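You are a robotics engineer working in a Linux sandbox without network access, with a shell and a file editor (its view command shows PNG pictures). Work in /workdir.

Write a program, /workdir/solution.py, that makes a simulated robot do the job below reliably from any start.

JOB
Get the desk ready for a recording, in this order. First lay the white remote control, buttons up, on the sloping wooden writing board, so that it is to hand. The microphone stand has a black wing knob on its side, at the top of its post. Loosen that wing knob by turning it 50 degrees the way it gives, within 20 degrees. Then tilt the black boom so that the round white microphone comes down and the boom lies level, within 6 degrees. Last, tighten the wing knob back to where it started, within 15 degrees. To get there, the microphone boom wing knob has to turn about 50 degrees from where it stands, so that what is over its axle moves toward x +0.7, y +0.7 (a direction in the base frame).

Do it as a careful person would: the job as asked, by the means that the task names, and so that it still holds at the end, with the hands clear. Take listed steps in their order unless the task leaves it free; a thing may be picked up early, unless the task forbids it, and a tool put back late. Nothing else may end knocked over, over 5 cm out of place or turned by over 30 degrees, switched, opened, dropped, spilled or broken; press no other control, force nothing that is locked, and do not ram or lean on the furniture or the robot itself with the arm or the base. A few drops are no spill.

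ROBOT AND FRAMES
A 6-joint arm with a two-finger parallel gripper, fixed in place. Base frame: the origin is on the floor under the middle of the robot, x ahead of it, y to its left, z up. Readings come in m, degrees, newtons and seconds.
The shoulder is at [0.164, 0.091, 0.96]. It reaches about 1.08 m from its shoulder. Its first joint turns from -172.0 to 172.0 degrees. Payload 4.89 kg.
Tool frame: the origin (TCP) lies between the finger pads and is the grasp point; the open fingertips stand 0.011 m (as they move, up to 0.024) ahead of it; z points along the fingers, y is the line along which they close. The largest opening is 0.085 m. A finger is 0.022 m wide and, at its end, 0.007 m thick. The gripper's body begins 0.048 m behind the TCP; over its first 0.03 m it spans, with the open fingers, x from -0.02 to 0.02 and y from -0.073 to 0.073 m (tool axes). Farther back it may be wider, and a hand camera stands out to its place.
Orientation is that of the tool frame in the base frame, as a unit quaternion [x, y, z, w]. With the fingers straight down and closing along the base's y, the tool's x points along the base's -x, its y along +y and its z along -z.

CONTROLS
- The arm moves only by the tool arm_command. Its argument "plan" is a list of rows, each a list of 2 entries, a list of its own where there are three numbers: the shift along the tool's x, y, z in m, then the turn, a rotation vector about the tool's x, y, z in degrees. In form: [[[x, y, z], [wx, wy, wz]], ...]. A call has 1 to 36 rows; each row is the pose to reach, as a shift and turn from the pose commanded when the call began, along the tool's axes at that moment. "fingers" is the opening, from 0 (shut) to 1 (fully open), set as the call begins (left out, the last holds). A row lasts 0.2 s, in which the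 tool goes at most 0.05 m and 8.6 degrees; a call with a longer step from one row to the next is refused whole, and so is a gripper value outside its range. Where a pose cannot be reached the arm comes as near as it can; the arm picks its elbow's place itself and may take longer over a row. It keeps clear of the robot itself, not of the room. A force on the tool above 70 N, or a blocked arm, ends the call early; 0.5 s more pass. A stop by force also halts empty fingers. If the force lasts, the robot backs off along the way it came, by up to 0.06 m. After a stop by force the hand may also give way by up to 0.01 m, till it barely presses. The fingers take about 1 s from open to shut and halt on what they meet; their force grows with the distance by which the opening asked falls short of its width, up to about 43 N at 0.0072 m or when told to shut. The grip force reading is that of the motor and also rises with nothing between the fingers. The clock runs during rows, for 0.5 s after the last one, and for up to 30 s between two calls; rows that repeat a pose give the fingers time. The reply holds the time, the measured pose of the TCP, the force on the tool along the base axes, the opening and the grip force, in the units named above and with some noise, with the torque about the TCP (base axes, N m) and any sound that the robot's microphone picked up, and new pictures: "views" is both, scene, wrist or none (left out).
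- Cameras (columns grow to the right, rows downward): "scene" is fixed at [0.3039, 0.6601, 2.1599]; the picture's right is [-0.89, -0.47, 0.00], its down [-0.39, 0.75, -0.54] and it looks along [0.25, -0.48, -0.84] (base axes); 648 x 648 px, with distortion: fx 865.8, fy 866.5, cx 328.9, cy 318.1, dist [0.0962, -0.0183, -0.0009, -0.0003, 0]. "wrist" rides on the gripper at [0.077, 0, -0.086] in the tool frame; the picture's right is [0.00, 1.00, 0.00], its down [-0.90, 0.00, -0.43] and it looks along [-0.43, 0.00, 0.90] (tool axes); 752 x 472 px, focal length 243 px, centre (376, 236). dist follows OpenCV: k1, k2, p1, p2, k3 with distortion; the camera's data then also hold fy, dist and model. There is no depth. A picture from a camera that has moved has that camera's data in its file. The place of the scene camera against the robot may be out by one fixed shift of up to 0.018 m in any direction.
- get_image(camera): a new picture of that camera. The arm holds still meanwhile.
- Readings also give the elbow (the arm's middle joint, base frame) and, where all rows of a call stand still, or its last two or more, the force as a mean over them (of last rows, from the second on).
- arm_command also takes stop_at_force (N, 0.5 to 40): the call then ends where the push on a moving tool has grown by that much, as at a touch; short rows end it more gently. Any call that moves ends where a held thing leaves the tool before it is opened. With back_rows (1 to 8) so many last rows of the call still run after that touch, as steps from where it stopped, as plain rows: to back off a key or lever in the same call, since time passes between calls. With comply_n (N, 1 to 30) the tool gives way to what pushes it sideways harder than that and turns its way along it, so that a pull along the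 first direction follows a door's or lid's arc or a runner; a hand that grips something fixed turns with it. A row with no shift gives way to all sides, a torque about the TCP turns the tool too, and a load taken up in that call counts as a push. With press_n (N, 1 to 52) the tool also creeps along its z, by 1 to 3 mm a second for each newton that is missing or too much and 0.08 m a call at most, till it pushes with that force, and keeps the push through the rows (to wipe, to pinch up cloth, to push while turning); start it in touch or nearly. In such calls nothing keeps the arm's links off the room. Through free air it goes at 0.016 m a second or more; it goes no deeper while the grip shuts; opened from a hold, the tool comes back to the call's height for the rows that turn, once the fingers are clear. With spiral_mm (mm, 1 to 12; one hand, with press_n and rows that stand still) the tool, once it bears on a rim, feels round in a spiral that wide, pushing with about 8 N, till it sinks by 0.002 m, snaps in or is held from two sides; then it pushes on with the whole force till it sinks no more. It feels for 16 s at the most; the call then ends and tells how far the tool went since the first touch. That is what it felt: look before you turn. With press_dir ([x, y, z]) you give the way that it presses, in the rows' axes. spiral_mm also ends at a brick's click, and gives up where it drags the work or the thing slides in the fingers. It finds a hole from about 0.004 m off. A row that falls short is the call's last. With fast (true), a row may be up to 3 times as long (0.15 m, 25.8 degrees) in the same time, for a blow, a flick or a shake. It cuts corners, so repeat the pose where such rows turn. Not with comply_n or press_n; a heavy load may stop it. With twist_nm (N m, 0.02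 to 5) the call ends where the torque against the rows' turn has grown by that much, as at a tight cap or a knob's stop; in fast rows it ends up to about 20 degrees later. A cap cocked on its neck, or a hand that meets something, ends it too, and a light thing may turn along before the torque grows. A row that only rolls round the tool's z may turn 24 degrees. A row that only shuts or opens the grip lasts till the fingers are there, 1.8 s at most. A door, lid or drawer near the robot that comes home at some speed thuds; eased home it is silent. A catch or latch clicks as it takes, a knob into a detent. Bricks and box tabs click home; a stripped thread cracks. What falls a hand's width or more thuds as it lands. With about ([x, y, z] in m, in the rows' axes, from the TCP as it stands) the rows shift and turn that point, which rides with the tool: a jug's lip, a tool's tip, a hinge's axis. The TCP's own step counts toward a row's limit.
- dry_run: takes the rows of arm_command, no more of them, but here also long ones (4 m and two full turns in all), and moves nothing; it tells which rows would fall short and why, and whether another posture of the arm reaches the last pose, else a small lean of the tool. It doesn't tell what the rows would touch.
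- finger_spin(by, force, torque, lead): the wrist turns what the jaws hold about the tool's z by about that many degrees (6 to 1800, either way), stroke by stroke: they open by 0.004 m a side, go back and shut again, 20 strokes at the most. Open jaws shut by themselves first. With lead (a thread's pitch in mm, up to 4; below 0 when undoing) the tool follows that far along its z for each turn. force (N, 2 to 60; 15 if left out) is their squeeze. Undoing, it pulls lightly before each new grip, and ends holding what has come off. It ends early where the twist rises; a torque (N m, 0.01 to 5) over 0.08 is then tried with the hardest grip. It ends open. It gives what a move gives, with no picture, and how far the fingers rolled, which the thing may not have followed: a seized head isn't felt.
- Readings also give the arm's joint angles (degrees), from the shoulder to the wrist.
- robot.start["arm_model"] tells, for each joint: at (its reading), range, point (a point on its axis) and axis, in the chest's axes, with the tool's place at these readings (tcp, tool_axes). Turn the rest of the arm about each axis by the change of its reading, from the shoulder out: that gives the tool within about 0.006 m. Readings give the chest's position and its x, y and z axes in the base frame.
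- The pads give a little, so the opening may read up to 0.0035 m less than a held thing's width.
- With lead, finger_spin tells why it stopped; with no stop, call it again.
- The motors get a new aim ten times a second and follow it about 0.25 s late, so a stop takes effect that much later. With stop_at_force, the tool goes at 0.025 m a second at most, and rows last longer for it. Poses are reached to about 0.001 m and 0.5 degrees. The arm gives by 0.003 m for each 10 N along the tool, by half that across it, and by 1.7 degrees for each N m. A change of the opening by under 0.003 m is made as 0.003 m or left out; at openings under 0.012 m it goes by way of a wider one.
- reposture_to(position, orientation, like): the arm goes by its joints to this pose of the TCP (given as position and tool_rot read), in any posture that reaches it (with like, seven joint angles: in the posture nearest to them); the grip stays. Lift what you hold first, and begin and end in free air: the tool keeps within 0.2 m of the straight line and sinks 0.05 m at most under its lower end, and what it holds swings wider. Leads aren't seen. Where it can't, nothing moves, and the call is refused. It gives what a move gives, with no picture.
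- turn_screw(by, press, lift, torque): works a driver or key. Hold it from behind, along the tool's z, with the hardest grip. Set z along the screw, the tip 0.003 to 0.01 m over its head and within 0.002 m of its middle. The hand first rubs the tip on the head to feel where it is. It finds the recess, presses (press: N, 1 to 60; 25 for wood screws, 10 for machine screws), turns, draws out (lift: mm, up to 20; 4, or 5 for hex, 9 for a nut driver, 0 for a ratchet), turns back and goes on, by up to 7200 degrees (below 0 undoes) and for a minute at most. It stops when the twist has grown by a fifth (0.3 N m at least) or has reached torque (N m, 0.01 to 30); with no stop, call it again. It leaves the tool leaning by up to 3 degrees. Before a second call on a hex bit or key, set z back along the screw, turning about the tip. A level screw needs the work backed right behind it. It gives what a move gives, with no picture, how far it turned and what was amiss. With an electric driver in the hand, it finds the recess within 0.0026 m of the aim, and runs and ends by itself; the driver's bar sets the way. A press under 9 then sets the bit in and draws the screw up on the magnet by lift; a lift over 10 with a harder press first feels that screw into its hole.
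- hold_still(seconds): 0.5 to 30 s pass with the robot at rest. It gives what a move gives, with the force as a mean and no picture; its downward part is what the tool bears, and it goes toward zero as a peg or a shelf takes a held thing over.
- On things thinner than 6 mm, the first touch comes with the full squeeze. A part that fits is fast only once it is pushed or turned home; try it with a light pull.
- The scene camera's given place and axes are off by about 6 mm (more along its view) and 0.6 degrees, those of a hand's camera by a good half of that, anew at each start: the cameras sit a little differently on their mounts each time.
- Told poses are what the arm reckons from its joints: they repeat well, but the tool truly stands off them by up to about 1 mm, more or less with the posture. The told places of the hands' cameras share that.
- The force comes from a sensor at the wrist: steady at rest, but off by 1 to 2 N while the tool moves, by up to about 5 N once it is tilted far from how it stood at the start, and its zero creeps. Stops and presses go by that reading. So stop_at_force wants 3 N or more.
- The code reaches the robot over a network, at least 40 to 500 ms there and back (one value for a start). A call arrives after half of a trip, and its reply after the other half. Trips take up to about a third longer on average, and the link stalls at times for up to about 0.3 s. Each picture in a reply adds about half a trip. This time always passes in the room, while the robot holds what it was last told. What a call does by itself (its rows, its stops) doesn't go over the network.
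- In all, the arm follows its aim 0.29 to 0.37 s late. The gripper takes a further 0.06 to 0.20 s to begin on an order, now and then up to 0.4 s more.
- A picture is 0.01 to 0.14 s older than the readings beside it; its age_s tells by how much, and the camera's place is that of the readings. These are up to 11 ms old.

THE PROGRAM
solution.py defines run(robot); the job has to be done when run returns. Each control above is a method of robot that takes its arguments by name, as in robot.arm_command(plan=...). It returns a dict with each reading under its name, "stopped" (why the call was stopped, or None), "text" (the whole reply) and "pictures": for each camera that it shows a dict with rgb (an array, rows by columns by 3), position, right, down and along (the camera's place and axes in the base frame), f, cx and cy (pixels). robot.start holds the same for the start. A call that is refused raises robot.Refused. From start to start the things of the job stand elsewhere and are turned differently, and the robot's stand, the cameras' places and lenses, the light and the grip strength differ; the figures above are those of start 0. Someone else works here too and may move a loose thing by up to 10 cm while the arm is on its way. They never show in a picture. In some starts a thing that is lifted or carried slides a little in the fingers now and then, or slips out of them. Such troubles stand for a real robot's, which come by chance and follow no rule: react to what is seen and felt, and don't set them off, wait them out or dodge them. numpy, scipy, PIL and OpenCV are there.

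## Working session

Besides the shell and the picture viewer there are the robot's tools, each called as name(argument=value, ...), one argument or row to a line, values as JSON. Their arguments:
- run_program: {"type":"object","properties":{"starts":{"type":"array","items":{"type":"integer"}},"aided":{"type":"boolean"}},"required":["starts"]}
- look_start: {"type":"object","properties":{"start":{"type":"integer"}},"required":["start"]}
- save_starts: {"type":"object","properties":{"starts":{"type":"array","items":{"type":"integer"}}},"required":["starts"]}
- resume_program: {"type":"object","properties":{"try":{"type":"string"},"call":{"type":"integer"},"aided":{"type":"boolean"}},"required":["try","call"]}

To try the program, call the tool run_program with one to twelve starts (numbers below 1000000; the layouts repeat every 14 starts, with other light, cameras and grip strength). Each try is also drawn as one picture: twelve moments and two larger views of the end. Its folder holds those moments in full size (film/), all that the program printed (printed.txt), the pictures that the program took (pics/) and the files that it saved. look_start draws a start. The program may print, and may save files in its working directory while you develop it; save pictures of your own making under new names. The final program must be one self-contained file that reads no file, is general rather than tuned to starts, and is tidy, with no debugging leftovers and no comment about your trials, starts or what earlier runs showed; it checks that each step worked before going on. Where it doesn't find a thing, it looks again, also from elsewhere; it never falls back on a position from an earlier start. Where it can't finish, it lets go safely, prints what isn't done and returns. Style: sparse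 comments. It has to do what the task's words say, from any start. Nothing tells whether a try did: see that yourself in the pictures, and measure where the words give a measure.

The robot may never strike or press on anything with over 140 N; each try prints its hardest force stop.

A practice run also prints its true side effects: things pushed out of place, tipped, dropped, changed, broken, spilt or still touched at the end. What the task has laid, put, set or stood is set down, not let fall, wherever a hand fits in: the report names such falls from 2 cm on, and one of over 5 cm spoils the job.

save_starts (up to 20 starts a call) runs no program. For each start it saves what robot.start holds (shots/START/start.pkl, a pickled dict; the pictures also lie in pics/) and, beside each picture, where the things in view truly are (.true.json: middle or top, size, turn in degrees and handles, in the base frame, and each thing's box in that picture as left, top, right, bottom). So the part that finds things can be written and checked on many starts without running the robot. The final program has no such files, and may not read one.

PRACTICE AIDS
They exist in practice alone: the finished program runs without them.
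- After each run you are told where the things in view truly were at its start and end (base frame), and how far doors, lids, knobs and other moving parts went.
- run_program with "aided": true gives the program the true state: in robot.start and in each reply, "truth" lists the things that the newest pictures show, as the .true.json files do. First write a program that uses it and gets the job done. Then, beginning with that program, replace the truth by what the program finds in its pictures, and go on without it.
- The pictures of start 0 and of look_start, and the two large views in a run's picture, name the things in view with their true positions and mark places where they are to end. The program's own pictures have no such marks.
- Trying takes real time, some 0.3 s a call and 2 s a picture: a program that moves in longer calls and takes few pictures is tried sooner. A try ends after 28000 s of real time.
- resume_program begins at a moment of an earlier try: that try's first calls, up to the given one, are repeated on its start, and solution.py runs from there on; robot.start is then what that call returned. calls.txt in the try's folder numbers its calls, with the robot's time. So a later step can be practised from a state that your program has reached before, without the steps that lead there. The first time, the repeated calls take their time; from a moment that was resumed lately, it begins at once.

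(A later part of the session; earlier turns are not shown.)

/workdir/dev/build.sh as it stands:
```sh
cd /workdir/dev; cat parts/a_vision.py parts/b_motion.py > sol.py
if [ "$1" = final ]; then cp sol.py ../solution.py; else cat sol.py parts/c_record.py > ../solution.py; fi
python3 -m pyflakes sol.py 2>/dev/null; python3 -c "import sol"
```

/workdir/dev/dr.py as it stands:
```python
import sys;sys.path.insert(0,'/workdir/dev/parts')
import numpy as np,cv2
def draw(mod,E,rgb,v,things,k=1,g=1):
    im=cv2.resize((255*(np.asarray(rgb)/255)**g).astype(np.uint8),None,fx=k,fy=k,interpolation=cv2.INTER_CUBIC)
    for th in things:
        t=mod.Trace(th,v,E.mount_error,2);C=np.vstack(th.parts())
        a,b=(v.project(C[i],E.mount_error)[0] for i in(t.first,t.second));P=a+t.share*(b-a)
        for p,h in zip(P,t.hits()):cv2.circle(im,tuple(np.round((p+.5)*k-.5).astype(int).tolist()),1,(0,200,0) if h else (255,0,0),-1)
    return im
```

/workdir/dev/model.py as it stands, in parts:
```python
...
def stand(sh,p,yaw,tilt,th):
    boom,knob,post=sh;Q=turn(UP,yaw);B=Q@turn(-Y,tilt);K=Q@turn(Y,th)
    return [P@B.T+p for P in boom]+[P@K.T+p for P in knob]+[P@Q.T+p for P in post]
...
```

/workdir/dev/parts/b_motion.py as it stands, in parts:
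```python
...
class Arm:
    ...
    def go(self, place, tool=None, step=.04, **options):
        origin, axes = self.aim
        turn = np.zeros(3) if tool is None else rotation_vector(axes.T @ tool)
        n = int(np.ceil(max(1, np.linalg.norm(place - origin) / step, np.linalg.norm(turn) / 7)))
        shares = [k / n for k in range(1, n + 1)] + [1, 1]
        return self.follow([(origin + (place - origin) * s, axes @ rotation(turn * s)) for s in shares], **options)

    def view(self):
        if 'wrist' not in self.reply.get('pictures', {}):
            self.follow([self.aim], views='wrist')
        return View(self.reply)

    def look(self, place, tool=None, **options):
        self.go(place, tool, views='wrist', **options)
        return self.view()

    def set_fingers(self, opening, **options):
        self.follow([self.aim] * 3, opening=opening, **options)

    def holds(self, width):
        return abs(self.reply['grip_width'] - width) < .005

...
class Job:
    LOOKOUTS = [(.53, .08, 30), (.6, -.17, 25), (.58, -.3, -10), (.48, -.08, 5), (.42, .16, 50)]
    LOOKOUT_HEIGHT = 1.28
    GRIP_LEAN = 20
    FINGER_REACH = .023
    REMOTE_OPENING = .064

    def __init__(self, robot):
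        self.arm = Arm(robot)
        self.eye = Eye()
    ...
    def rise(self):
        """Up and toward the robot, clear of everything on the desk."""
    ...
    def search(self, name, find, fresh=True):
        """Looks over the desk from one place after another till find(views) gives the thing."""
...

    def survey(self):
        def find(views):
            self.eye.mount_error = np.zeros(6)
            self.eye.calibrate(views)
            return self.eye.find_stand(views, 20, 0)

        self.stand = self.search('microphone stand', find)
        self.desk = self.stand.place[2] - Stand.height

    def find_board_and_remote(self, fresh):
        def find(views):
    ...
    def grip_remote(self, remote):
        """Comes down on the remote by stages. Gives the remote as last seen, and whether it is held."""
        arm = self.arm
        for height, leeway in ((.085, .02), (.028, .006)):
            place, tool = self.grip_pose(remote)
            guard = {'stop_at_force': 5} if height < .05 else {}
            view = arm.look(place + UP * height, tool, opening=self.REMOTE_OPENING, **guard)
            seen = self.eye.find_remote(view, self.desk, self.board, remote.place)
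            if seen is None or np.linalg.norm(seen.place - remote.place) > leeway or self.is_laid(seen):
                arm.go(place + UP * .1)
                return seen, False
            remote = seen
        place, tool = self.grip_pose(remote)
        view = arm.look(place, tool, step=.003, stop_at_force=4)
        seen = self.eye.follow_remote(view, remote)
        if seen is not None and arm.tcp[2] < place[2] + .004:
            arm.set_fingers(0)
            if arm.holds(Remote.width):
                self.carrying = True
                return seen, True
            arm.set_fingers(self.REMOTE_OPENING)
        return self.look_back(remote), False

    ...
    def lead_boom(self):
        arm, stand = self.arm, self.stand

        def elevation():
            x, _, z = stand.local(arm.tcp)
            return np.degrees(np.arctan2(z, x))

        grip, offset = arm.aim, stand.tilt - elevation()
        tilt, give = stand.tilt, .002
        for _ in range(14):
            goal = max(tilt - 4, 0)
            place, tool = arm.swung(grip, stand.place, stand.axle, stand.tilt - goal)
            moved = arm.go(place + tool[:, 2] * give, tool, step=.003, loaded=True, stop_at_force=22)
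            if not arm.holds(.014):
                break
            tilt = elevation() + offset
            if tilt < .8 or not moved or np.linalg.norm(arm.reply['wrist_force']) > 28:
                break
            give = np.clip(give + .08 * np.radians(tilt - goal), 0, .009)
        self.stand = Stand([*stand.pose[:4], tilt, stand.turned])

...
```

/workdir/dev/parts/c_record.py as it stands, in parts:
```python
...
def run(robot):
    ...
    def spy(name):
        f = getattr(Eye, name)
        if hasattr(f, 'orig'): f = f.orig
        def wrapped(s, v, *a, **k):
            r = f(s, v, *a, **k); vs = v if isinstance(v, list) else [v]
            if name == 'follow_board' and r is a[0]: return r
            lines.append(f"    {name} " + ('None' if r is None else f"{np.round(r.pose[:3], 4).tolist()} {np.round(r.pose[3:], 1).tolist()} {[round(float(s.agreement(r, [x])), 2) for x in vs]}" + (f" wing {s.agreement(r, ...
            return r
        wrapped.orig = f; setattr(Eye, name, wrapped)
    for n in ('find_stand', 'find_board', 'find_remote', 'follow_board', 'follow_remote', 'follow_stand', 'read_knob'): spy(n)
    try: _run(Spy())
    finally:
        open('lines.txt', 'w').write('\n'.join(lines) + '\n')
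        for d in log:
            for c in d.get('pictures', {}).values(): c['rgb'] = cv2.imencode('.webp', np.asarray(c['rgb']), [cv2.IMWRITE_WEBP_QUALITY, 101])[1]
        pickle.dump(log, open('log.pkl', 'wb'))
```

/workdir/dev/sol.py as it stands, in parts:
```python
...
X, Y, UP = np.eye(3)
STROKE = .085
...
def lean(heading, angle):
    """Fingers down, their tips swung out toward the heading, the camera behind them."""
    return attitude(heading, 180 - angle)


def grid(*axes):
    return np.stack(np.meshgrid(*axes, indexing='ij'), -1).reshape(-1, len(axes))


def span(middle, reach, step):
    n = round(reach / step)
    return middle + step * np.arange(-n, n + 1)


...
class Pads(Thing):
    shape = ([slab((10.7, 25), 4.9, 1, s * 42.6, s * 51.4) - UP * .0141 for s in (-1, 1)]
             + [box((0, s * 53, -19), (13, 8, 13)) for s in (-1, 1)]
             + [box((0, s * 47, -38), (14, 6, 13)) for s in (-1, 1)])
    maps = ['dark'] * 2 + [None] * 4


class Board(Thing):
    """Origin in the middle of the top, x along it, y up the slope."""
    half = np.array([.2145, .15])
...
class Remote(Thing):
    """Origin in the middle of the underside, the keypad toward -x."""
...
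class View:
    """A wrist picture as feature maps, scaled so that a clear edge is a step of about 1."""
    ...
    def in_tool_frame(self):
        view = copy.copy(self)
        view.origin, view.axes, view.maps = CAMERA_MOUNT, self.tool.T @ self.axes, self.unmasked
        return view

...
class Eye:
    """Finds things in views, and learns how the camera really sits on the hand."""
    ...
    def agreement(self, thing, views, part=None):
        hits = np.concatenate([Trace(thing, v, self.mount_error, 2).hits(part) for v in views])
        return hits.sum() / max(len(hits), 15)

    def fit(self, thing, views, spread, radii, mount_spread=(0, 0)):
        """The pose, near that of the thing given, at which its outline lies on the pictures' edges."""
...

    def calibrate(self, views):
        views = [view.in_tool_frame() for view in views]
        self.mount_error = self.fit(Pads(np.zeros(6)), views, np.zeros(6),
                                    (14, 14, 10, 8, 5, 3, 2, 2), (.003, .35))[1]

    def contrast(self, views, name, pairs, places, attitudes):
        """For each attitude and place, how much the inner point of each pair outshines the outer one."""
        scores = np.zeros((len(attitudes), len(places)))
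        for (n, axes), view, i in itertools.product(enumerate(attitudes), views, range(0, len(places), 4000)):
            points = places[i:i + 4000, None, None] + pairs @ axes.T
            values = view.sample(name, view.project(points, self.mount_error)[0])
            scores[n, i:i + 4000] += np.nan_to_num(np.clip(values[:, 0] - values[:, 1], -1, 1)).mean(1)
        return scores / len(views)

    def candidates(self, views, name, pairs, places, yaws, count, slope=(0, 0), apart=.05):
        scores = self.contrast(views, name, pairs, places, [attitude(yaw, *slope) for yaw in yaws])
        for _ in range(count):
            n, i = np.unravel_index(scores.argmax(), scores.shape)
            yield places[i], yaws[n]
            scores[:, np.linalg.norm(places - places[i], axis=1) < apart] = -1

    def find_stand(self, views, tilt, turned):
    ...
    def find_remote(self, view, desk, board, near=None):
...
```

run_program(
  starts=[101],
)

```text
start 101: the program ran to its end; ended at 196 s after 67 calls; force stops 0; side effects: none; picture: runs/007_start101/film.png
truly, at the start (base frame, m): white remote control middle [0.765, -0.016, 0.715], turned 72.0 degrees; wooden writing slope middle [1.039, -0.402, 0.742], turned -65.0 degrees; microphone boom wing knob middle [0.6, 0.285, 0.979], turned to 0.0 degrees (shut 0.0, open 90.0); microphone boom middle [0.639, 0.271, 1.013], turned to 25.0 degrees (shut 0.0, open 35.0); microphone boom swivel middle [0.62, 0.265, 0.977], turned to -0.0 degrees (shut 0.0, open 60.0); microphone lead loop middle [0.715, 0.406, 1.074]; microphone back plug middle [0.734, 0.432, 1.103], turned -45.0 degrees; microphone middle [0.774, 0.394, 1.117], turned to -0.0 degrees (shut 0.0, open 30.0); pop filter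 middle [0.812, 0.346, 1.127], turned to 0.0 degrees (shut 0.0, open 45.0)
truly, at the end (base frame, m): white remote control middle [0.974, -0.406, 0.746], turned 24.0 degrees; wooden writing slope middle [1.039, -0.402, 0.742], turned -65.0 degrees; microphone boom wing knob middle [0.6, 0.285, 0.979], turned to 0.5 degrees (shut 0.0, open 90.0); microphone boom middle [0.648, 0.28, 1.003], turned to 0.5 degrees (shut 0.0, open 35.0)
truly, parts that move: microphone boom wing knob turns from 0 (shut) to 90 (open) degrees: 0 at the start, 0 to 49.8 on the way, 0.5 at the end; microphone boom turns from 0 (shut) to 35 (open) degrees: 25 at the start, 0.5 to 25 on the way, 0.5 at the end; microphone boom swivel turns from 0 (shut) to 60 (open) degrees: -0 at the start, -0.2 to -0 on the way, -0.2 at the end; microphone turns from 0 (shut) to 30 (open) degrees: -0 at the start, -0.4 to -0 on the way, -0.4 at the end; pop filter turns from 0 (shut) to 45 (open) degrees: 0 at the start, 0 to 0 on the way, 0 at the end; white remote's mode button slides from 0 (shut) to 1 (open) mm: -0 at the start, -0 to -0 on the way, -0 at the end; white remote's cooler button slides from 0 (shut) to 1 (open) mm: -0 at the start, -0 to -0 on the way, -0 at the end; white remote's warmer button slides from 0 (shut) to 1 (open) mm: -0 at the start, -0 to -0 on the way, -0 at the end
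The remote lies on the board, the boom is level and the knob is tight.
```

```bash
cd /workdir/dev; cat ../runs/007_start101/lines.txt | cut -c1-170 | sed 's/<[a-z_]*//'; cat > rl.py <<'E'
import pickle,glob,cv2,numpy as np
def load(n):
    L=pickle.load(open(sorted(glob.glob(f'/workdir/runs/*_start{n}/log.pkl'))[-1],'rb'))
    for d in L:
        for c in d.get('pictures',{}).values():
            if np.ndim(c['rgb'])<3:c['rgb']=cv2.imdecode(c['rgb'],1)
    return L
E
cat > tc.py <<'E'
import sys;from sol import *
import sol,rl
from dr import draw
np.set_printoptions(precision=2,suppress=True,linewidth=190)
L=rl.load(100);E=Eye();vs=[View(L[i]) for i in(1,2)];E.calibrate(vs);print(E.mount_error*([1e3]*3+[1]*3),[E.agreement(Pads(np.zeros(6)),[v.in_tool_frame()]) for v in vs])
ims=[draw(sol,E,L[i]['pictures']['wrist']['rgb'],v.in_tool_frame(),[Pads(np.zeros(6))],3,.6)[700:1200,500:1760] for i,v in zip((1,2),vs)]
cv2.imwrite('/workdir/m0.png',np.vstack(ims)[...,::-1])
E
python3 tc.py
```

```text
0 t2 rise p[0.394, 0.2326, 1.2797] F[-0.5, -0.4, -0.3] w0.0851 0.0   
1 t5 search p[0.5305, 0.0799, 1.2803] F[-0.4, -0.6, 0.3] w0.0851 0.0 PIC  
2 t8 search p[0.5997, -0.1699, 1.2802] F[-0.3, -0.6, -0.3] w0.0851 0.1 PIC  
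    find_stand [0.6195, 0.263, 0.9775] [45.5, 23.9, 0.0] [0.86, 0.89]
    find_board [1.0363, -0.4043, 0.7476] [294.8, 0.1, 10.2] [0.69, 0.93]
    find_remote [0.7637, -0.0177, 0.706] [-18.3, 0.3, 0.1] [0.9]
3 t16 grip_remote p[0.758, -0.0138, 0.8199] F[-0.4, -1.0, -0.1] w0.0643 0.0 PIC  
    find_remote [0.7649, -0.016, 0.7064] [-18.2, 0.4, -0.3] [0.92]
4 t20 grip_remote p[0.7579, -0.0137, 0.7626] F[-0.1, -0.2, 0.0] w0.0643 0.1 PIC  
    find_remote [0.7654, -0.0158, 0.7066] [-18.0, 0.3, 0.0] [0.85]
5 t23 grip_remote p[0.7579, -0.0136, 0.7351] F[0.1, -0.4, -0.2] w0.0643 0.0 PIC  
    follow_remote [0.767, -0.016, 0.7066] [-17.7, -0.7, 0.2] [0.74]
6 t26 set_fingers p[0.7579, -0.0136, 0.7352] F[-0.1, -0.4, -0.2] w0.0403 19.9   
7 t27 view p[0.7579, -0.0136, 0.7352] F[-0.1, -0.5, -0.1] w0.0403 19.9 PIC  
    follow_remote [0.7663, -0.0161, 0.7067] [-17.6, -0.0, 0.2] [0.69]
  dry reaches short
  dry reaches ok
8 t30 hop p[0.7579, -0.0136, 0.7484] F[0.1, -0.4, -0.9] w0.0403 19.4   
9 t36 hop p[0.8096, -0.1095, 0.7496] F[-0.3, -0.1, -0.8] w0.0403 19.3 PIC  
    follow_remote [0.8184, -0.1129, 0.7211] [-29.2, -0.8, 2.8] [0.61]
10 t39 hop p[0.8098, -0.1093, 0.7834] F[-0.3, -0.7, -1.3] w0.0403 19.8   
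11 t45 hop p[0.8607, -0.2055, 0.7826] F[-0.2, -0.4, -0.6] w0.0403 19.2 PIC  
    follow_remote [0.8698, -0.21, 0.7539] [-41.0, -1.6, 5.1] [0.68]
12 t51 hop p[0.9132, -0.302, 0.7814] F[-0.1, -0.4, -1.0] w0.0403 19.9 PIC  
    follow_remote [0.9219, -0.307, 0.753] [-53.1, -0.6, 8.1] [0.64]
13 t57 hop p[0.9659, -0.3979, 0.7792] F[0.0, -0.3, -0.9] w0.0403 19.7 PIC  
    follow_remote [0.9739, -0.4038, 0.7508] [-64.8, 0.0, 9.6] [0.61]
14 t60 set_down p[0.9677, -0.4006, 0.7658] F[-0.2, -1.1, 0.3] w0.0403 19.4  stopped in row 11: the force on the tool changed by as much  
15 t63 set_fingers p[0.9678, -0.4004, 0.7659] F[0.1, -0.7, -0.4] w0.0643 0.0   
16 t64 look_back p[0.9667, -0.3998, 0.8157] F[0.0, -0.2, -0.6] w0.0643 0.1   
17 t67 look_back p[0.9055, -0.349, 0.9155] F[-0.3, -0.8, -0.2] w0.0851 0.0 PIC  
    find_remote [0.9742, -0.4061, 0.738] [-65.8, 0.8, 10.0] [0.89]
18 t72 approach_stand p[0.5863, 0.1142, 1.2185] F[0.0, 0.1, 0.2] w0.0851 0.1 PIC  
    follow_stand [0.6203, 0.2642, 0.9771] [45.0, 24.8, 0.0] [0.81]
19 t74 measure_stand p[0.5995, 0.2842, 1.1377] F[-0.2, -0.3, -0.2] w0.0851 0.0 PIC  
    follow_stand [0.6209, 0.2649, 0.9776] [45.0, 24.6, 0.0] [0.97]
20 t77 measure_stand p[0.4794, 0.2933, 1.0776] F[0.4, -0.6, 0.6] w0.0851 0.1 PIC  
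    follow_stand [0.6209, 0.2651, 0.9787] [45.0, 24.8, 0.0] [0.96, 0.66]
21 t81 measure_stand p[0.4864, 0.2441, 1.0537] F[0.7, -1.0, 0.1] w0.0851 0.1 PIC  
    follow_stand [0.6207, 0.265, 0.9792] [45.0, 24.9, 0.0] [0.97, 0.65, 0.47]
22 t84 measure_stand p[0.5613, 0.3245, 1.0242] F[0.8, -1.2, -0.3] w0.0851 0.0 PIC  
    follow_stand [0.6201, 0.2645, 0.9783] [44.8, 24.7, 0.0] [0.96, 0.64, 0.63, 0.82]
    read_knob [0.6201, 0.2645, 0.9783] [44.8, 24.7, -0.5] [0.96, 0.64, 0.63, 0.82] wing 0.95
  dry reaches ok
23 t87 turn_knob p[0.565, 0.32, 1.018] F[0.5, -0.9, -0.4] w0.0525 0.0 PIC  
    follow_stand [0.6201, 0.264, 0.978] [44.9, 24.8, -0.5] [0.79]
24 t91 turn_knob p[0.591, 0.2934, 0.9866] F[0.7, -0.6, -0.5] w0.0525 0.1   
25 t93 set_fingers p[0.5909, 0.2935, 0.9867] F[2.3, 0.3, -0.4] w0.032 19.6   
26 t98 turn_knob p[0.5955, 0.2974, 0.9841] F[-1.3, -1.4, -1.4] w0.032 19.7   
27 t100 set_fingers p[0.5955, 0.2974, 0.9841] F[1.2, -0.9, -1.2] w0.0496 0.1   
28 t102 back_off p[0.5843, 0.3508, 1.0092] F[1.5, -0.6, -0.7] w0.0496 0.1   
29 t105 measure_stand p[0.5614, 0.324, 1.0234] F[0.7, -0.7, -0.7] w0.0851 0.0 PIC  
    follow_stand [0.6202, 0.2641, 0.9781] [44.8, 24.7, 49.5] [0.83]
30 t108 measure_stand p[0.4861, 0.2437, 1.0529] F[0.7, -0.9, -0.3] w0.0851 0.0 PIC  
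    follow_stand [0.6203, 0.2642, 0.9782] [44.7, 24.7, 49.5] [0.82, 0.65]
31 t112 measure_stand p[0.4782, 0.293, 1.0782] F[0.1, -1.0, 0.0] w0.0851 0.2 PIC  
    follow_stand [0.6202, 0.2642, 0.9781] [44.5, 24.6, 49.5] [0.82, 0.64, 0.64]
32 t114 measure_stand p[0.5991, 0.2859, 1.1372] F[-0.6, -0.4, 0.2] w0.0851 0.0 PIC  
    follow_stand [0.62, 0.2641, 0.9785] [44.7, 24.8, 49.5] [0.83, 0.64, 0.66, 0.95]
    read_knob [0.62, 0.2641, 0.9785] [44.7, 24.8, 49.6] [0.83, 0.64, 0.66, 0.95] wing 0.96
33 t118 tilt_boom p[0.6545, 0.2849, 1.1141] F[-0.1, -0.7, 0.1] w0.0419 0.1 PIC  
    follow_stand [0.6202, 0.2648, 0.979] [44.7, 24.9, 49.6] [0.88]
34 t122 tilt_boom p[0.6731, 0.3049, 1.0618] F[0.1, -0.6, 0.7] w0.0419 0.2   
35 t124 set_fingers p[0.6732, 0.3048, 1.0619] F[1.0, -0.8, 0.5] w0.0147 19.7   
36 t127 lead_boom p[0.6753, 0.3068, 1.062] F[-6.6, -5.6, 12.8] w0.0147 19.6   
37 t129 lead_boom p[0.6773, 0.3087, 1.057] F[-7.0, -5.3, 14.2] w0.0147 19.8   
38 t131 lead_boom p[0.6809, 0.3122, 1.0519] F[-7.6, -4.1, 14.0] w0.0147 19.7   
39 t133 lead_boom p[0.6843, 0.3154, 1.0459] F[-3.1, -3.7, 12.9] w0.0147 20.0   
40 t135 lead_boom p[0.6874, 0.3187, 1.0402] F[-3.0, -3.6, 14.9] w0.0147 20.0   
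41 t137 lead_boom p[0.6902, 0.3217, 1.034] F[-3.4, -2.9, 14.5] w0.0147 19.3   
42 t139 lead_boom p[0.6927, 0.3243, 1.0277] F[-2.3, -1.7, 14.5] w0.0144 19.9   
43 t141 lead_boom p[0.6934, 0.3245, 1.0259] F[-1.6, -1.9, 14.6] w0.0144 19.5   
44 t144 set_fingers p[0.6934, 0.3245, 1.0258] F[-0.2, -0.2, 0.4] w0.0403 0.1   
45 t146 back_off p[0.6913, 0.3226, 1.0981] F[-0.1, -0.4, -0.1] w0.0403 0.1   
46 t148 measure_stand p[0.5986, 0.286, 1.1389] F[0.0, -0.3, -0.1] w0.0851 0.0 PIC  
    follow_stand [0.62, 0.2641, 0.9785] [44.6, -0.1, 49.6] [0.96]
47 t150 measure_stand p[0.4782, 0.2928, 1.0782] F[0.4, -0.2, 0.4] w0.0851 0.0 PIC  
    follow_stand [0.6198, 0.2639, 0.9788] [44.7, 0.4, 49.6] [0.96, 0.63]
48 t154 measure_stand p[0.4855, 0.2441, 1.054] F[0.7, -1.0, -0.1] w0.0851 0.1 PIC  
    follow_stand [0.6198, 0.2639, 0.9787] [44.7, 0.4, 49.6] [0.96, 0.62, 0.54]
49 t157 measure_stand p[0.5607, 0.3239, 1.0244] F[0.7, -1.1, -0.9] w0.0851 0.0 PIC  
    follow_stand [0.6201, 0.2638, 0.9785] [44.7, 0.4, 49.6] [0.96, 0.64, 0.53, 0.86]
    read_knob [0.6201, 0.2638, 0.9785] [44.7, 0.4, 50.1] [0.96, 0.63, 0.53, 0.86] wing 0.96
  dry reaches ok
50 t162 turn_knob p[0.5871, 0.3411, 1.0046] F[1.5, -0.1, -1.1] w0.0525 0.0 PIC  
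    follow_stand [0.6201, 0.2638, 0.9788] [44.7, 0.4, 50.1] [0.86]
51 t165 turn_knob p[0.5958, 0.2967, 0.9839] F[1.5, -0.6, -1.1] w0.0525 0.1   
52 t167 set_fingers p[0.5958, 0.2969, 0.9838] F[1.7, -0.4, -1.3] w0.032 20.3   
53 t172 turn_knob p[0.5921, 0.2929, 0.9864] F[-0.4, -0.8, -0.8] w0.032 20.0   
54 t174 set_fingers p[0.592, 0.2929, 0.9864] F[0.8, -0.9, -1.0] w0.0496 0.2   
55 t176 back_off p[0.5601, 0.3253, 1.0248] F[1.0, -1.4, -1.0] w0.0496 0.1   
56 t178 measure_stand p[0.5614, 0.3242, 1.0232] F[0.7, -0.7, -0.6] w0.0851 0.1 PIC  
    follow_stand [0.6201, 0.2638, 0.9782] [44.7, 0.3, 0.5] [0.87]
57 t181 measure_stand p[0.485, 0.2432, 1.0533] F[0.8, -0.7, 0.0] w0.0851 0.1 PIC  
    follow_stand [0.6201, 0.2638, 0.9783] [44.7, 0.3, 0.5] [0.85, 0.55]
58 t184 measure_stand p[0.4794, 0.2927, 1.0784] F[0.1, -0.6, 0.3] w0.0851 0.1 PIC  
    follow_stand [0.6202, 0.2639, 0.9783] [44.6, 0.2, 0.5] [0.85, 0.53, 0.62]
59 t187 measure_stand p[0.5988, 0.2855, 1.1388] F[-0.5, -0.3, -0.1] w0.0851 0.1 PIC  
    follow_stand [0.6202, 0.2641, 0.9785] [44.6, 0.3, 0.5] [0.86, 0.55, 0.62, 0.97]
    read_knob [0.6202, 0.2641, 0.9786] [44.6, 0.3, 1.0] [0.85, 0.55, 0.62, 0.97] wing 0.92
60 t190 rise p[0.5987, 0.2852, 1.28] F[-0.1, -0.5, -0.6] w0.0851 0.0   
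61 t193 search p[0.5297, 0.0804, 1.2801] F[-0.2, -0.2, -0.3] w0.0851 0.1 PIC  
62 t196 search p[0.5992, -0.1705, 1.2804] F[-0.3, 0.1, 0.1] w0.0851 0.0 PIC  
    find_board [1.0345, -0.4045, 0.7476] [294.6, 0.2, 10.1] [0.74, 0.96]
    find_remote [0.9722, -0.4065, 0.7375] [-65.4, 0.6, 10.3] [0.83]
[-0.17  0.95  0.33 -0.01 -0.01 -0.16] [np.float64(0.45652173913043476), np.float64(0.41935483870967744)]
```

View /workdir/m0.png

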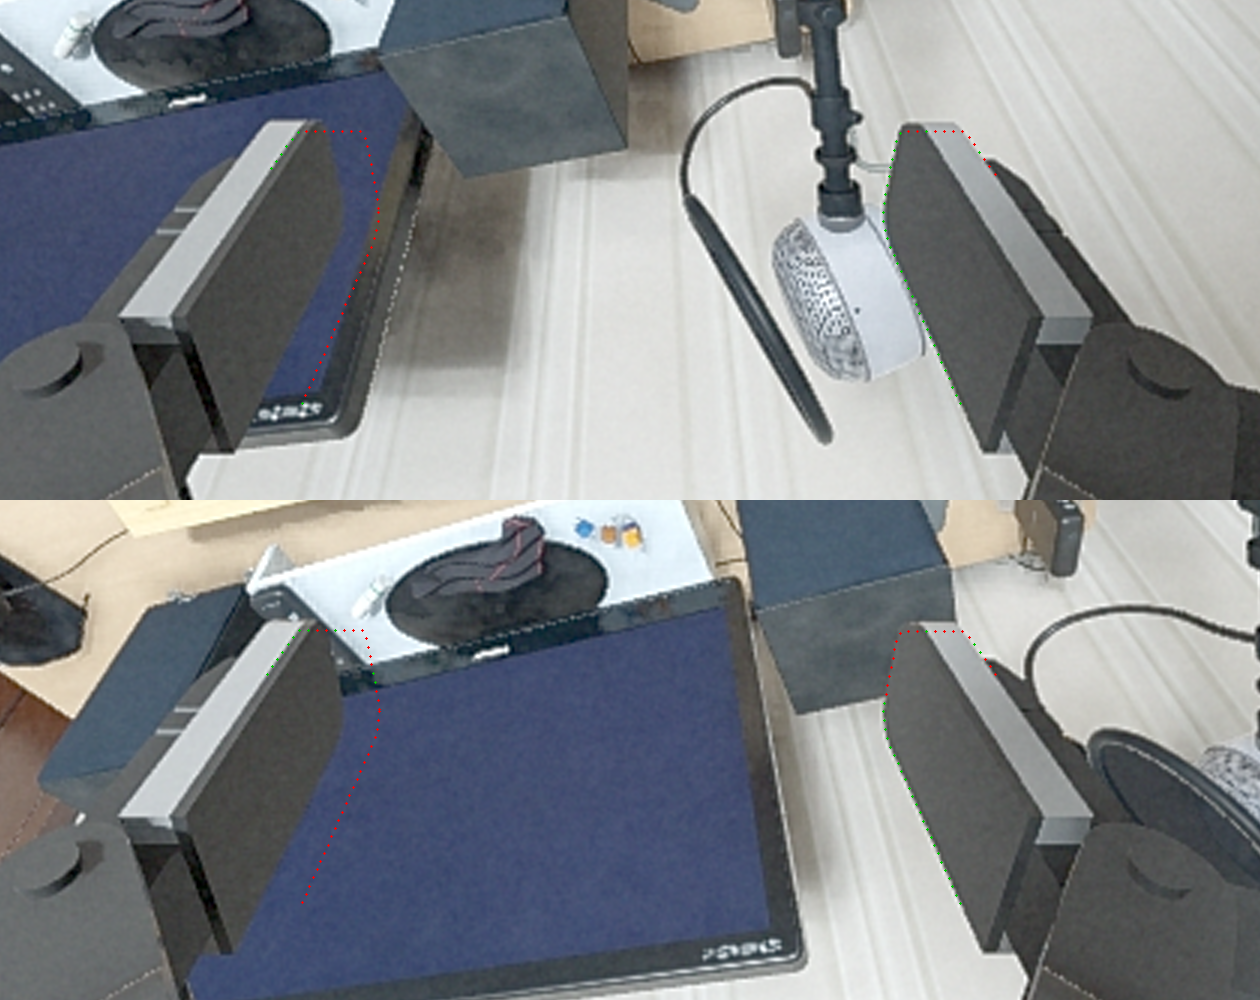

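```bash
cd /workdir/dev; python3 - <<'E'
s=open('parts/a_vision.py').read()
s=s.replace("""    maps = ['dark'] * 2 + [None] * 4
""","""    maps = ['dark'] * 2 + [None] * 4
    pairs = np.array([[(x, s * 44, z), (x, s * 41, z)] for s in (-1, 1) for x, z in (
        (-10.7, -18), (-10.7, -10), (-10.7, -2), (-10.7, 5), (-5, 10.9), (0, 10.9), (5, 10.9))]
                     ).transpose(1, 0, 2) / 1000
""")
a=s.index("    def calibrate");b=s.index("    def contrast")
s=s[:a]+'''    def calibrate(self, views):
        """Learns the mount error from the open fingers; False unless both of them stand out."""
        views = [view.in_tool_frame() for view in views]
        self.mount_error = np.zeros(6)
        shift, _ = next(self.candidates(views, 'ink', Pads.pairs, grid(*[span(0, .012, .001)] * 3), [0], 1))
        self.mount_error = np.r_[-shift @ views[0].axes, 0, 0, 0]
        pads, self.mount_error = self.fit(Pads(np.zeros(6)), views, np.zeros(6), (8, 6, 4, 3, 2, 2), (.003, .3))
        return all(max(self.agreement(pads, [view], part) for view in views) > .5 for part in (0, 1))

'''+s[b:]
open('parts/a_vision.py','w').write(s)
s=open('parts/b_motion.py').read()
a=s.index("    def survey");b=s.index("        self.desk = self.stand.place")
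s=s[:a]+'''    def survey(self):
        self.rise()
        views = []
        for x, y, heading in self.LOOKOUTS:
            views.append(self.arm.look(np.array([x, y, self.LOOKOUT_HEIGHT]), lean(heading + 20, -22),
                                       opening=STROKE))
            if self.eye.calibrate(views):
                break
        self.stand = self.search('microphone stand', lambda views: self.eye.find_stand(views, 20, 0))
'''+s[b:]
s=s.replace("LOOKOUTS = [(.53, .08, 30), (.6, -.17, 25), (.58, -.3, -10), (.48, -.08, 5), (.42, .16, 50)]","LOOKOUTS = [(.6, -.17, 25), (.53, .08, 30), (.42, .16, 50), (.48, -.08, 5), (.58, -.3, -10)]")
s=s.replace("moved = arm.go(place + tool[:, 2] * give, tool","moved = arm.go(place - UP * give, tool")
s=s.replace("""                return seen, True
""","""                return seen, True
""").replace("""            arm.set_fingers(0)
            if arm.holds(Remote.width):""","""            arm.set_fingers(0, views='wrist')
            if arm.holds(Remote.width):""")
open('parts/b_motion.py','w').write(s)
s=open('parts/c_record.py').read()
s=s.replace("""            if name == 'follow_board' and""","""            if name == 'calibrate': lines.append(f"    calibrate {r} {np.round(s.mount_error * ([1e3] * 3 + [1] * 3), 1).tolist()} {[round(float(s.agreement(Pads(np.zeros(6)), [vs[-1].in_tool_frame()], p)), 2) for p in (0, 1)]}"); return r
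            if name == 'follow_board' and""").replace("""+ (f" wing {s.agreement(r, vs, 7):.2f}" if""","""+ (f" wing {s.agreement(r, vs, 7):.2f} cal {np.round(s.mount_error * ([1e3] * 3 + [1] * 3), 1).tolist()}" if""").replace("for n in ('find_stand',","for n in ('calibrate', 'find_stand',")
open('parts/c_record.py','w').write(s)
E
sh build.sh; cat > tc.py <<'E'
import sys;from sol import *
import sol,rl
np.set_printoptions(precision=2,suppress=True,linewidth=190)
L=rl.load(100);E=Eye()
for idx in([1,2],[7],[1,2,7]):
    vs=[View(L[i]) for i in idx];print(E.calibrate(vs),E.mount_error*([1e3]*3+[1]*3),[round(float(E.agreement(Pads(np.zeros(6)),[v.in_tool_frame()],p)),2) for v in vs for p in(0,1)])
print(E.find_remote(View(L[4]),.707,Board([.963,-.377,.7485,-50,0,10]),[.73,-.05]).place*1e3)
E
python3 tc.py
```

```text
False [-1.53 -0.61 -3.37 -0.06  0.03 -0.01] [0.0, 0.73, 0.02, 0.6]
True [ 2.42  3.14  8.58 -0.05  0.05  0.09] [0.73, 0.72]
True [ 2.47  2.87  8.42 -0.08  0.04 -0.01] [0.04, 0.82, 0.1, 0.6, 0.71, 0.7]
[728.84 -50.9  707.33]
```

```bash
cd /workdir/dev; sed -i 's/span(0, .012, .001)\] \* 3/span(0, .016, .001)] * 3/' parts/a_vision.py; sh build.sh
```

```text
(no output)
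```

run_program(
  starts=[102,103,104,105,106,107,108,109],
)

```text
start 102: the program ran to its end; ended at 177 s after 70 calls; force stops 0; side effects: none; picture: runs/008_start102/film.png
truly, at the start (base frame, m): white remote control middle [0.765, 0.055, 0.715], turned 72.0 degrees; wooden writing slope middle [1.001, -0.219, 0.742], turned -50.0 degrees; microphone boom wing knob middle [0.6, 0.356, 0.979], turned to 0.0 degrees (shut 0.0, open 90.0); microphone boom middle [0.639, 0.342, 1.013], turned to 25.0 degrees (shut 0.0, open 35.0)
truly, at the end (base frame, m): white remote control middle [0.967, -0.26, 0.748], turned 40.0 degrees; wooden writing slope middle [1.001, -0.219, 0.742], turned -50.0 degrees; microphone boom wing knob middle [0.6, 0.356, 0.979], turned to 0.0 degrees (shut 0.0, open 90.0); microphone boom middle [0.647, 0.351, 1.003], turned to 0.6 degrees (shut 0.0, open 35.0); microphone boom swivel middle [0.62, 0.336, 0.977], turned to -0.5 degrees (shut 0.0, open 60.0)
truly, parts that move: microphone boom wing knob turns from 0 (shut) to 90 (open) degrees: 0 at the start, 0 to 49.7 on the way, 0 at the end; microphone boom turns from 0 (shut) to 35 (open) degrees: 25 at the start, 0.6 to 25 on the way, 0.6 at the end; microphone boom swivel turns from 0 (shut) to 60 (open) degrees: -0 at the start, -0.6 to -0 on the way, -0.5 at the end; white remote's mode button slides from 0 (shut) to 1 (open) mm: -0 at the start, -0 to -0 on the way, -0 at the end; white remote's warmer button slides from 0 (shut) to 1 (open) mm: -0 at the start, -0 to -0 on the way, -0 at the end; white remote's cooler button slides from 0 (shut) to 1 (open) mm: -0 at the start, -0 to -0 on the way, -0 at the end; white remote's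 on button slides from 0 (shut) to 1 (open) mm: -0 at the start, -0 to -0 on the way, -0 at the end; blue key fob's button slides from 0 (shut) to 4 (open) mm: -0 at the start, -0 to -0 on the way, -0 at the end
The remote lies on the board, the boom is level and the knob is tight.

start 103: the program ran to its end; ended at 198 s after 68 calls; force stops 0; side effects: none; picture: runs/008_start103/film.png
truly, at the start (base frame, m): white remote control middle [0.73, 0.02, 0.715], turned 72.0 degrees; wooden writing slope middle [0.956, -0.322, 0.741], turned -35.0 degrees; microphone boom wing knob middle [0.564, 0.32, 0.979], turned to 0.0 degrees (shut 0.0, open 90.0); microphone boom middle [0.603, 0.307, 1.013], turned to 25.0 degrees (shut 0.0, open 35.0); microphone boom swivel middle [0.585, 0.3, 0.977], turned to -0.0 degrees (shut 0.0, open 60.0)
truly, at the end (base frame, m): white remote control middle [0.927, -0.366, 0.746], turned 56.0 degrees; wooden writing slope middle [0.956, -0.322, 0.741], turned -35.0 degrees; microphone boom wing knob middle [0.565, 0.32, 0.979], turned to 1.7 degrees (shut 0.0, open 90.0); microphone boom middle [0.612, 0.316, 1.003], turned to 0.1 degrees (shut 0.0, open 35.0); microphone boom swivel middle [0.585, 0.3, 0.977], turned to -0.1 degrees (shut 0.0, open 60.0)
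truly, parts that move: microphone boom wing knob turns from 0 (shut) to 90 (open) degrees: 0 at the start, 0 to 50 on the way, 1.7 at the end; microphone boom turns from 0 (shut) to 35 (open) degrees: 25 at the start, 0.1 to 25 on the way, 0.1 at the end; microphone boom swivel turns from 0 (shut) to 60 (open) degrees: -0 at the start, -0.3 to -0 on the way, -0.1 at the end; pop filter turns from 0 (shut) to 45 (open) degrees: 0 at the start, 0 to 0 on the way, 0 at the end; microphone turns from 0 (shut) to 30 (open) degrees: -0 at the start, -0.4 to -0 on the way, -0.4 at the end; white remote's mode button slides from 0 (shut) to 1 (open) mm: -0 at the start, -0 to -0 on the way, -0 at the end; white remote's cooler button slides from 0 (shut) to 1 (open) mm: -0 at the start, -0 to -0 on the way, -0 at the end; white remote's warmer button slides from 0 (shut) to 1 (open) mm: -0 at the start, -0 to -0 on the way, -0 at the end
The remote lies on the board, the boom is level and the knob is tight.

start 104: the program ran to its end; ended at 175 s after 65 calls; force stops 0; side effects: none; picture: runs/008_start104/film.png
truly, at the start (base frame, m): white remote control middle [0.765, 0.055, 0.715], turned 72.0 degrees; wooden writing slope middle [0.941, -0.23, 0.741], turned -51.0 degrees; microphone boom wing knob middle [0.6, 0.356, 0.979], turned to 0.0 degrees (shut 0.0, open 90.0); microphone boom middle [0.639, 0.342, 1.013], turned to 25.0 degrees (shut 0.0, open 35.0); microphone boom swivel middle [0.62, 0.335, 0.977], turned to -0.0 degrees (shut 0.0, open 60.0)
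truly, at the end (base frame, m): white remote control middle [0.898, -0.263, 0.746], turned 38.0 degrees; wooden writing slope middle [0.941, -0.23, 0.741], turned -51.0 degrees; microphone boom wing knob middle [0.6, 0.356, 0.979], turned to 1.2 degrees (shut 0.0, open 90.0); microphone boom middle [0.648, 0.35, 1.003], turned to 0.7 degrees (shut 0.0, open 35.0); microphone boom swivel middle [0.62, 0.335, 0.977], turned to -0.2 degrees (shut 0.0, open 60.0)
truly, parts that move: microphone boom wing knob turns from 0 (shut) to 90 (open) degrees: 0 at the start, 0 to 49.7 on the way, 1.2 at the end; microphone boom turns from 0 (shut) to 35 (open) degrees: 25 at the start, 0.7 to 25 on the way, 0.7 at the end; microphone boom swivel turns from 0 (shut) to 60 (open) degrees: -0 at the start, -0.2 to 0.1 on the way, -0.2 at the end; white remote's mode button slides from 0 (shut) to 1 (open) mm: -0 at the start, -0 to -0 on the way, -0 at the end; white remote's cooler button slides from 0 (shut) to 1 (open) mm: -0 at the start, -0 to -0 on the way, -0 at the end; white remote's warmer button slides from 0 (shut) to 1 (open) mm: -0 at the start, -0 to -0 on the way, -0 at the end; white remote's on button slides from 0 (shut) to 1 (open) mm: -0 at the start, -0 to -0 on the way, -0 at the end; blue key fob's button slides from 0 (shut) to 4 (open) mm: -0 at the start, -0 to -0 on the way, -0 at the end
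The remote lies on the board, the boom is level and the knob is tight.

start 105: the program ran to its end; ended at 195 s after 67 calls; force stops 0; side effects: none; picture: runs/008_start105/film.png
truly, at the start (base frame, m): white remote control middle [0.695, -0.016, 0.715], turned 72.0 degrees; wooden writing slope middle [0.909, -0.353, 0.741], turned -38.0 degrees; microphone boom wing knob middle [0.529, 0.285, 0.979], turned to 0.0 degrees (shut 0.0, open 90.0); microphone boom middle [0.568, 0.271, 1.013], turned to 25.0 degrees (shut 0.0, open 35.0)
truly, at the end (base frame, m): white remote control middle [0.87, -0.395, 0.745], turned 52.0 degrees; wooden writing slope middle [0.909, -0.353, 0.741], turned -38.0 degrees; microphone boom wing knob middle [0.529, 0.285, 0.979], turned to 0.0 degrees (shut 0.0, open 90.0); microphone boom middle [0.577, 0.28, 1.003], turned to 0.2 degrees (shut 0.0, open 35.0); microphone boom swivel middle [0.549, 0.265, 0.977], turned to 0.1 degrees (shut 0.0, open 60.0)
truly, parts that move: microphone boom wing knob turns from 0 (shut) to 90 (open) degrees: 0 at the start, 0 to 49.6 on the way, 0 at the end; microphone boom turns from 0 (shut) to 35 (open) degrees: 25 at the start, 0.2 to 25 on the way, 0.2 at the end; microphone boom swivel turns from 0 (shut) to 60 (open) degrees: -0 at the start, -0.1 to 0.1 on the way, 0.1 at the end; pop filter turns from 0 (shut) to 45 (open) degrees: 0 at the start, 0 to 0 on the way, -0 at the end; microphone turns from 0 (shut) to 30 (open) degrees: -0 at the start, -0.4 to -0 on the way, -0.4 at the end; white remote's mode button slides from 0 (shut) to 1 (open) mm: -0 at the start, -0 to -0 on the way, -0 at the end; white remote's cooler button slides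 from 0 (shut) to 1 (open) mm: -0 at the start, -0 to -0 on the way, -0 at the end; white remote's warmer button slides from 0 (shut) to 1 (open) mm: -0 at the start, -0 to -0 on the way, -0 at the end
The remote lies on the board, the boom is level and the knob is tight.

start 106: the program ran to its end; ended at 189 s after 77 calls; force stops 0; side effects: none; picture: runs/008_start106/film.png
truly, at the start (base frame, m): white remote control middle [0.765, -0.016, 0.715], turned 72.0 degrees; wooden writing slope middle [1.011, -0.367, 0.741], turned -46.0 degrees; microphone boom wing knob middle [0.6, 0.285, 0.979], turned to 0.0 degrees (shut 0.0, open 90.0); microphone boom middle [0.639, 0.271, 1.013], turned to 25.0 degrees (shut 0.0, open 35.0); microphone boom swivel middle [0.62, 0.265, 0.977], turned to -0.0 degrees (shut 0.0, open 60.0); microphone lead loop middle [0.715, 0.406, 1.074]; microphone back plug middle [0.734, 0.431, 1.103], turned -45.0 degrees; microphone middle [0.774, 0.393, 1.117], turned to -0.0 degrees (shut 0.0, open 30.0)
truly, at the end (base frame, m): white remote control middle [0.933, -0.376, 0.744], turned 46.0 degrees; wooden writing slope middle [1.017, -0.372, 0.741], turned -46.0 degrees; microphone boom wing knob middle [0.6, 0.285, 0.979], turned to 1.4 degrees (shut 0.0, open 90.0); microphone boom middle [0.648, 0.28, 1.003], turned to 0.5 degrees (shut 0.0, open 35.0); microphone boom swivel middle [0.62, 0.265, 0.977], turned to -0.5 degrees (shut 0.0, open 60.0)
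truly, parts that move: microphone boom wing knob turns from 0 (shut) to 90 (open) degrees: 0 at the start, 0 to 49.9 on the way, 1.4 at the end; microphone boom turns from 0 (shut) to 35 (open) degrees: 25 at the start, 0.5 to 25 on the way, 0.5 at the end; microphone boom swivel turns from 0 (shut) to 60 (open) degrees: -0 at the start, -0.6 to -0 on the way, -0.5 at the end; microphone turns from 0 (shut) to 30 (open) degrees: -0 at the start, -0.3 to -0 on the way, -0.3 at the end; pop filter turns from 0 (shut) to 45 (open) degrees: 0 at the start, 0 to 0 on the way, 0 at the end; white remote's mode button slides from 0 (shut) to 1 (open) mm: -0 at the start, -0 to -0 on the way, -0 at the end; white remote's cooler button slides from 0 (shut) to 1 (open) mm: -0 at the start, -0 to -0 on the way, -0 at the end; white remote's warmer button slides from 0 (shut) to 1 (open) mm: -0 at the start, -0 to -0 on the way, -0 at the end
The remote lies on the board, the boom is level and the knob is tight.

start 107: the program ran to its end; ended at 197 s after 70 calls; force stops 0; side effects: none; picture: runs/008_start107/film.png
truly, at the start (base frame, m): white remote control middle [0.765, -0.016, 0.715], turned 72.0 degrees; wooden writing slope middle [0.966, -0.326, 0.741], turned -51.0 degrees; microphone boom wing knob middle [0.6, 0.285, 0.979], turned to 0.0 degrees (shut 0.0, open 90.0); microphone boom middle [0.639, 0.271, 1.013], turned to 25.0 degrees (shut 0.0, open 35.0); microphone boom swivel middle [0.62, 0.265, 0.977], turned to -0.0 degrees (shut 0.0, open 60.0)
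truly, at the end (base frame, m): white remote control middle [0.93, -0.364, 0.746], turned 38.0 degrees; wooden writing slope middle [0.966, -0.326, 0.741], turned -51.0 degrees; microphone boom wing knob middle [0.6, 0.285, 0.979], turned to 0.7 degrees (shut 0.0, open 90.0); microphone boom middle [0.648, 0.28, 1.003], turned to -0.0 degrees (shut 0.0, open 35.0); microphone boom swivel middle [0.62, 0.265, 0.977], turned to -0.2 degrees (shut 0.0, open 60.0)
truly, parts that move: microphone boom wing knob turns from 0 (shut) to 90 (open) degrees: 0 at the start, 0 to 49.8 on the way, 0.7 at the end; microphone boom turns from 0 (shut) to 35 (open) degrees: 25 at the start, 0 to 25 on the way, -0 at the end; microphone boom swivel turns from 0 (shut) to 60 (open) degrees: -0 at the start, -0.2 to -0 on the way, -0.2 at the end; pop filter turns from 0 (shut) to 45 (open) degrees: 0 at the start, 0 to 0 on the way, -0 at the end; microphone turns from 0 (shut) to 30 (open) degrees: -0 at the start, -0.3 to -0 on the way, -0.3 at the end; white remote's mode button slides from 0 (shut) to 1 (open) mm: -0 at the start, -0 to -0 on the way, -0 at the end; white remote's cooler button slides from 0 (shut) to 1 (open) mm: -0 at the start, -0 to -0 on the way, -0 at the end; white remote's warmer button slides from 0 (shut) to 1 (open) mm: -0 at the start, -0 to -0 on the way, -0 at the end
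The remote lies on the board, the boom is level and the knob is tight.

start 108: the program ran to its end; ended at 123 s after 45 calls; force stops 0; side effects: none; picture: runs/008_start108/film.png
truly, at the start (base frame, m): white remote control middle [0.801, 0.02, 0.715], turned 72.0 degrees; wooden writing slope middle [1.075, -0.366, 0.741], turned -45.0 degrees; microphone boom wing knob middle [0.635, 0.32, 0.979], turned to 0.0 degrees (shut 0.0, open 90.0); microphone boom middle [0.674, 0.307, 1.013], turned to 25.0 degrees (shut 0.0, open 35.0)
truly, at the end (base frame, m): white remote control middle [0.801, 0.02, 0.715], turned 72.0 degrees; wooden writing slope middle [1.075, -0.366, 0.741], turned -45.0 degrees; microphone boom wing knob middle [0.635, 0.32, 0.979], turned to 0.0 degrees (shut 0.0, open 90.0); microphone boom middle [0.674, 0.307, 1.013], turned to 25.0 degrees (shut 0.0, open 35.0); white remote's on button middle [0.75, 0.036, 0.723], slid to -0.0 (shut 0.0, open 0.001); white remote's cooler button middle [0.765, 0.022, 0.723], slid to -0.0 (shut 0.0, open 0.001); white remote's warmer button middle [0.77, 0.039, 0.723], slid to -0.0 (shut 0.0, open 0.001); white remote's mode button middle [0.784, 0.025, 0.723], slid to -0.0 (shut 0.0, open 0.001); left speaker grille middle [0.874, 0.182, 0.849], turned -44.0 degrees; microphone boom swivel middle [0.656, 0.3, 0.977], turned to -0.0 degrees (shut 0.0, open 60.0); left speaker middle [0.934, 0.245, 0.836], turned -44.0 degrees; microphone stand middle [0.677, 0.315, 0.834], turned -45.0 degrees; blue key fob middle [1.062, 0.044, 0.782], turned -10.0 degrees; pop filter middle [0.847, 0.381, 1.127], turned to 0.0 degrees (shut 0.0, open 45.0); microphone lead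 loop middle [0.75, 0.442, 1.074]; drawing glove middle [1.146, -0.03, 0.791]
truly, parts that move: microphone boom wing knob turns from 0 (shut) to 90 (open) degrees: 0 at the start, 0 to 0 on the way, 0 at the end; microphone boom turns from 0 (shut) to 35 (open) degrees: 25 at the start, 25 to 25 on the way, 25 at the end; microphone boom swivel turns from 0 (shut) to 60 (open) degrees: -0 at the start, -0 to -0 on the way, -0 at the end; white remote's mode button slides from 0 (shut) to 1 (open) mm: -0 at the start, -0 to -0 on the way, -0 at the end; white remote's warmer button slides from 0 (shut) to 1 (open) mm: -0 at the start, -0 to -0 on the way, -0 at the end; white remote's cooler button slides from 0 (shut) to 1 (open) mm: -0 at the start, -0 to -0 on the way, -0 at the end; white remote's on button slides from 0 (shut) to 1 (open) mm: -0 at the start, -0 to -0 on the way, -0 at the end; blue key fob's button slides from 0 (shut) to 4 (open) mm: -0 at the start, -0 to -0 on the way, -0 at the end
Stopped: the remote does not come to lie on the board. Not done: lay the remote on the board; loosen the wing knob; level the boom; tighten the wing knob; check that the remote still lies on the board

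start 109: the program ran to its end; ended at 206 s after 68 calls; force stops 0; side effects: none; picture: runs/008_start109/film.png
truly, at the start (base frame, m): white remote control middle [0.801, -0.051, 0.715], turned 72.0 degrees; wooden writing slope middle [1.03, -0.352, 0.742], turned -37.0 degrees; microphone boom wing knob middle [0.635, 0.249, 0.979], turned to 0.0 degrees (shut 0.0, open 90.0); microphone boom middle [0.674, 0.236, 1.013], turned to 25.0 degrees (shut 0.0, open 35.0); microphone boom swivel middle [0.656, 0.229, 0.977], turned to -0.0 degrees (shut 0.0, open 60.0); microphone lead loop middle [0.75, 0.371, 1.074]; microphone back plug middle [0.77, 0.396, 1.103], turned -45.0 degrees
truly, at the end (base frame, m): white remote control middle [0.975, -0.385, 0.746], turned 54.0 degrees; wooden writing slope middle [1.03, -0.352, 0.742], turned -37.0 degrees; microphone boom wing knob middle [0.636, 0.25, 0.979], turned to 3.9 degrees (shut 0.0, open 90.0); microphone boom middle [0.683, 0.244, 1.003], turned to 0.0 degrees (shut 0.0, open 35.0); microphone boom swivel middle [0.656, 0.229, 0.977], turned to -0.5 degrees (shut 0.0, open 60.0)
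truly, parts that move: microphone boom wing knob turns from 0 (shut) to 90 (open) degrees: 0 at the start, 0 to 50.4 on the way, 3.9 at the end; microphone boom turns from 0 (shut) to 35 (open) degrees: 25 at the start, 0 to 25 on the way, 0 at the end; microphone boom swivel turns from 0 (shut) to 60 (open) degrees: -0 at the start, -0.5 to -0 on the way, -0.5 at the end; pop filter turns from 0 (shut) to 45 (open) degrees: 0 at the start, 0 to 0 on the way, -0 at the end; microphone turns from 0 (shut) to 30 (open) degrees: -0 at the start, -0.4 to -0 on the way, -0.4 at the end; white remote's mode button slides from 0 (shut) to 1 (open) mm: -0 at the start, -0 to -0 on the way, -0 at the end; white remote's cooler button slides from 0 (shut) to 1 (open) mm: -0 at the start, -0 to -0 on the way, -0 at the end; white remote's warmer button slides from 0 (shut) to 1 (open) mm: -0 at the start, -0 to -0 on the way, -0 at the end
The remote lies on the board, the boom is level and the knob is tight.
```

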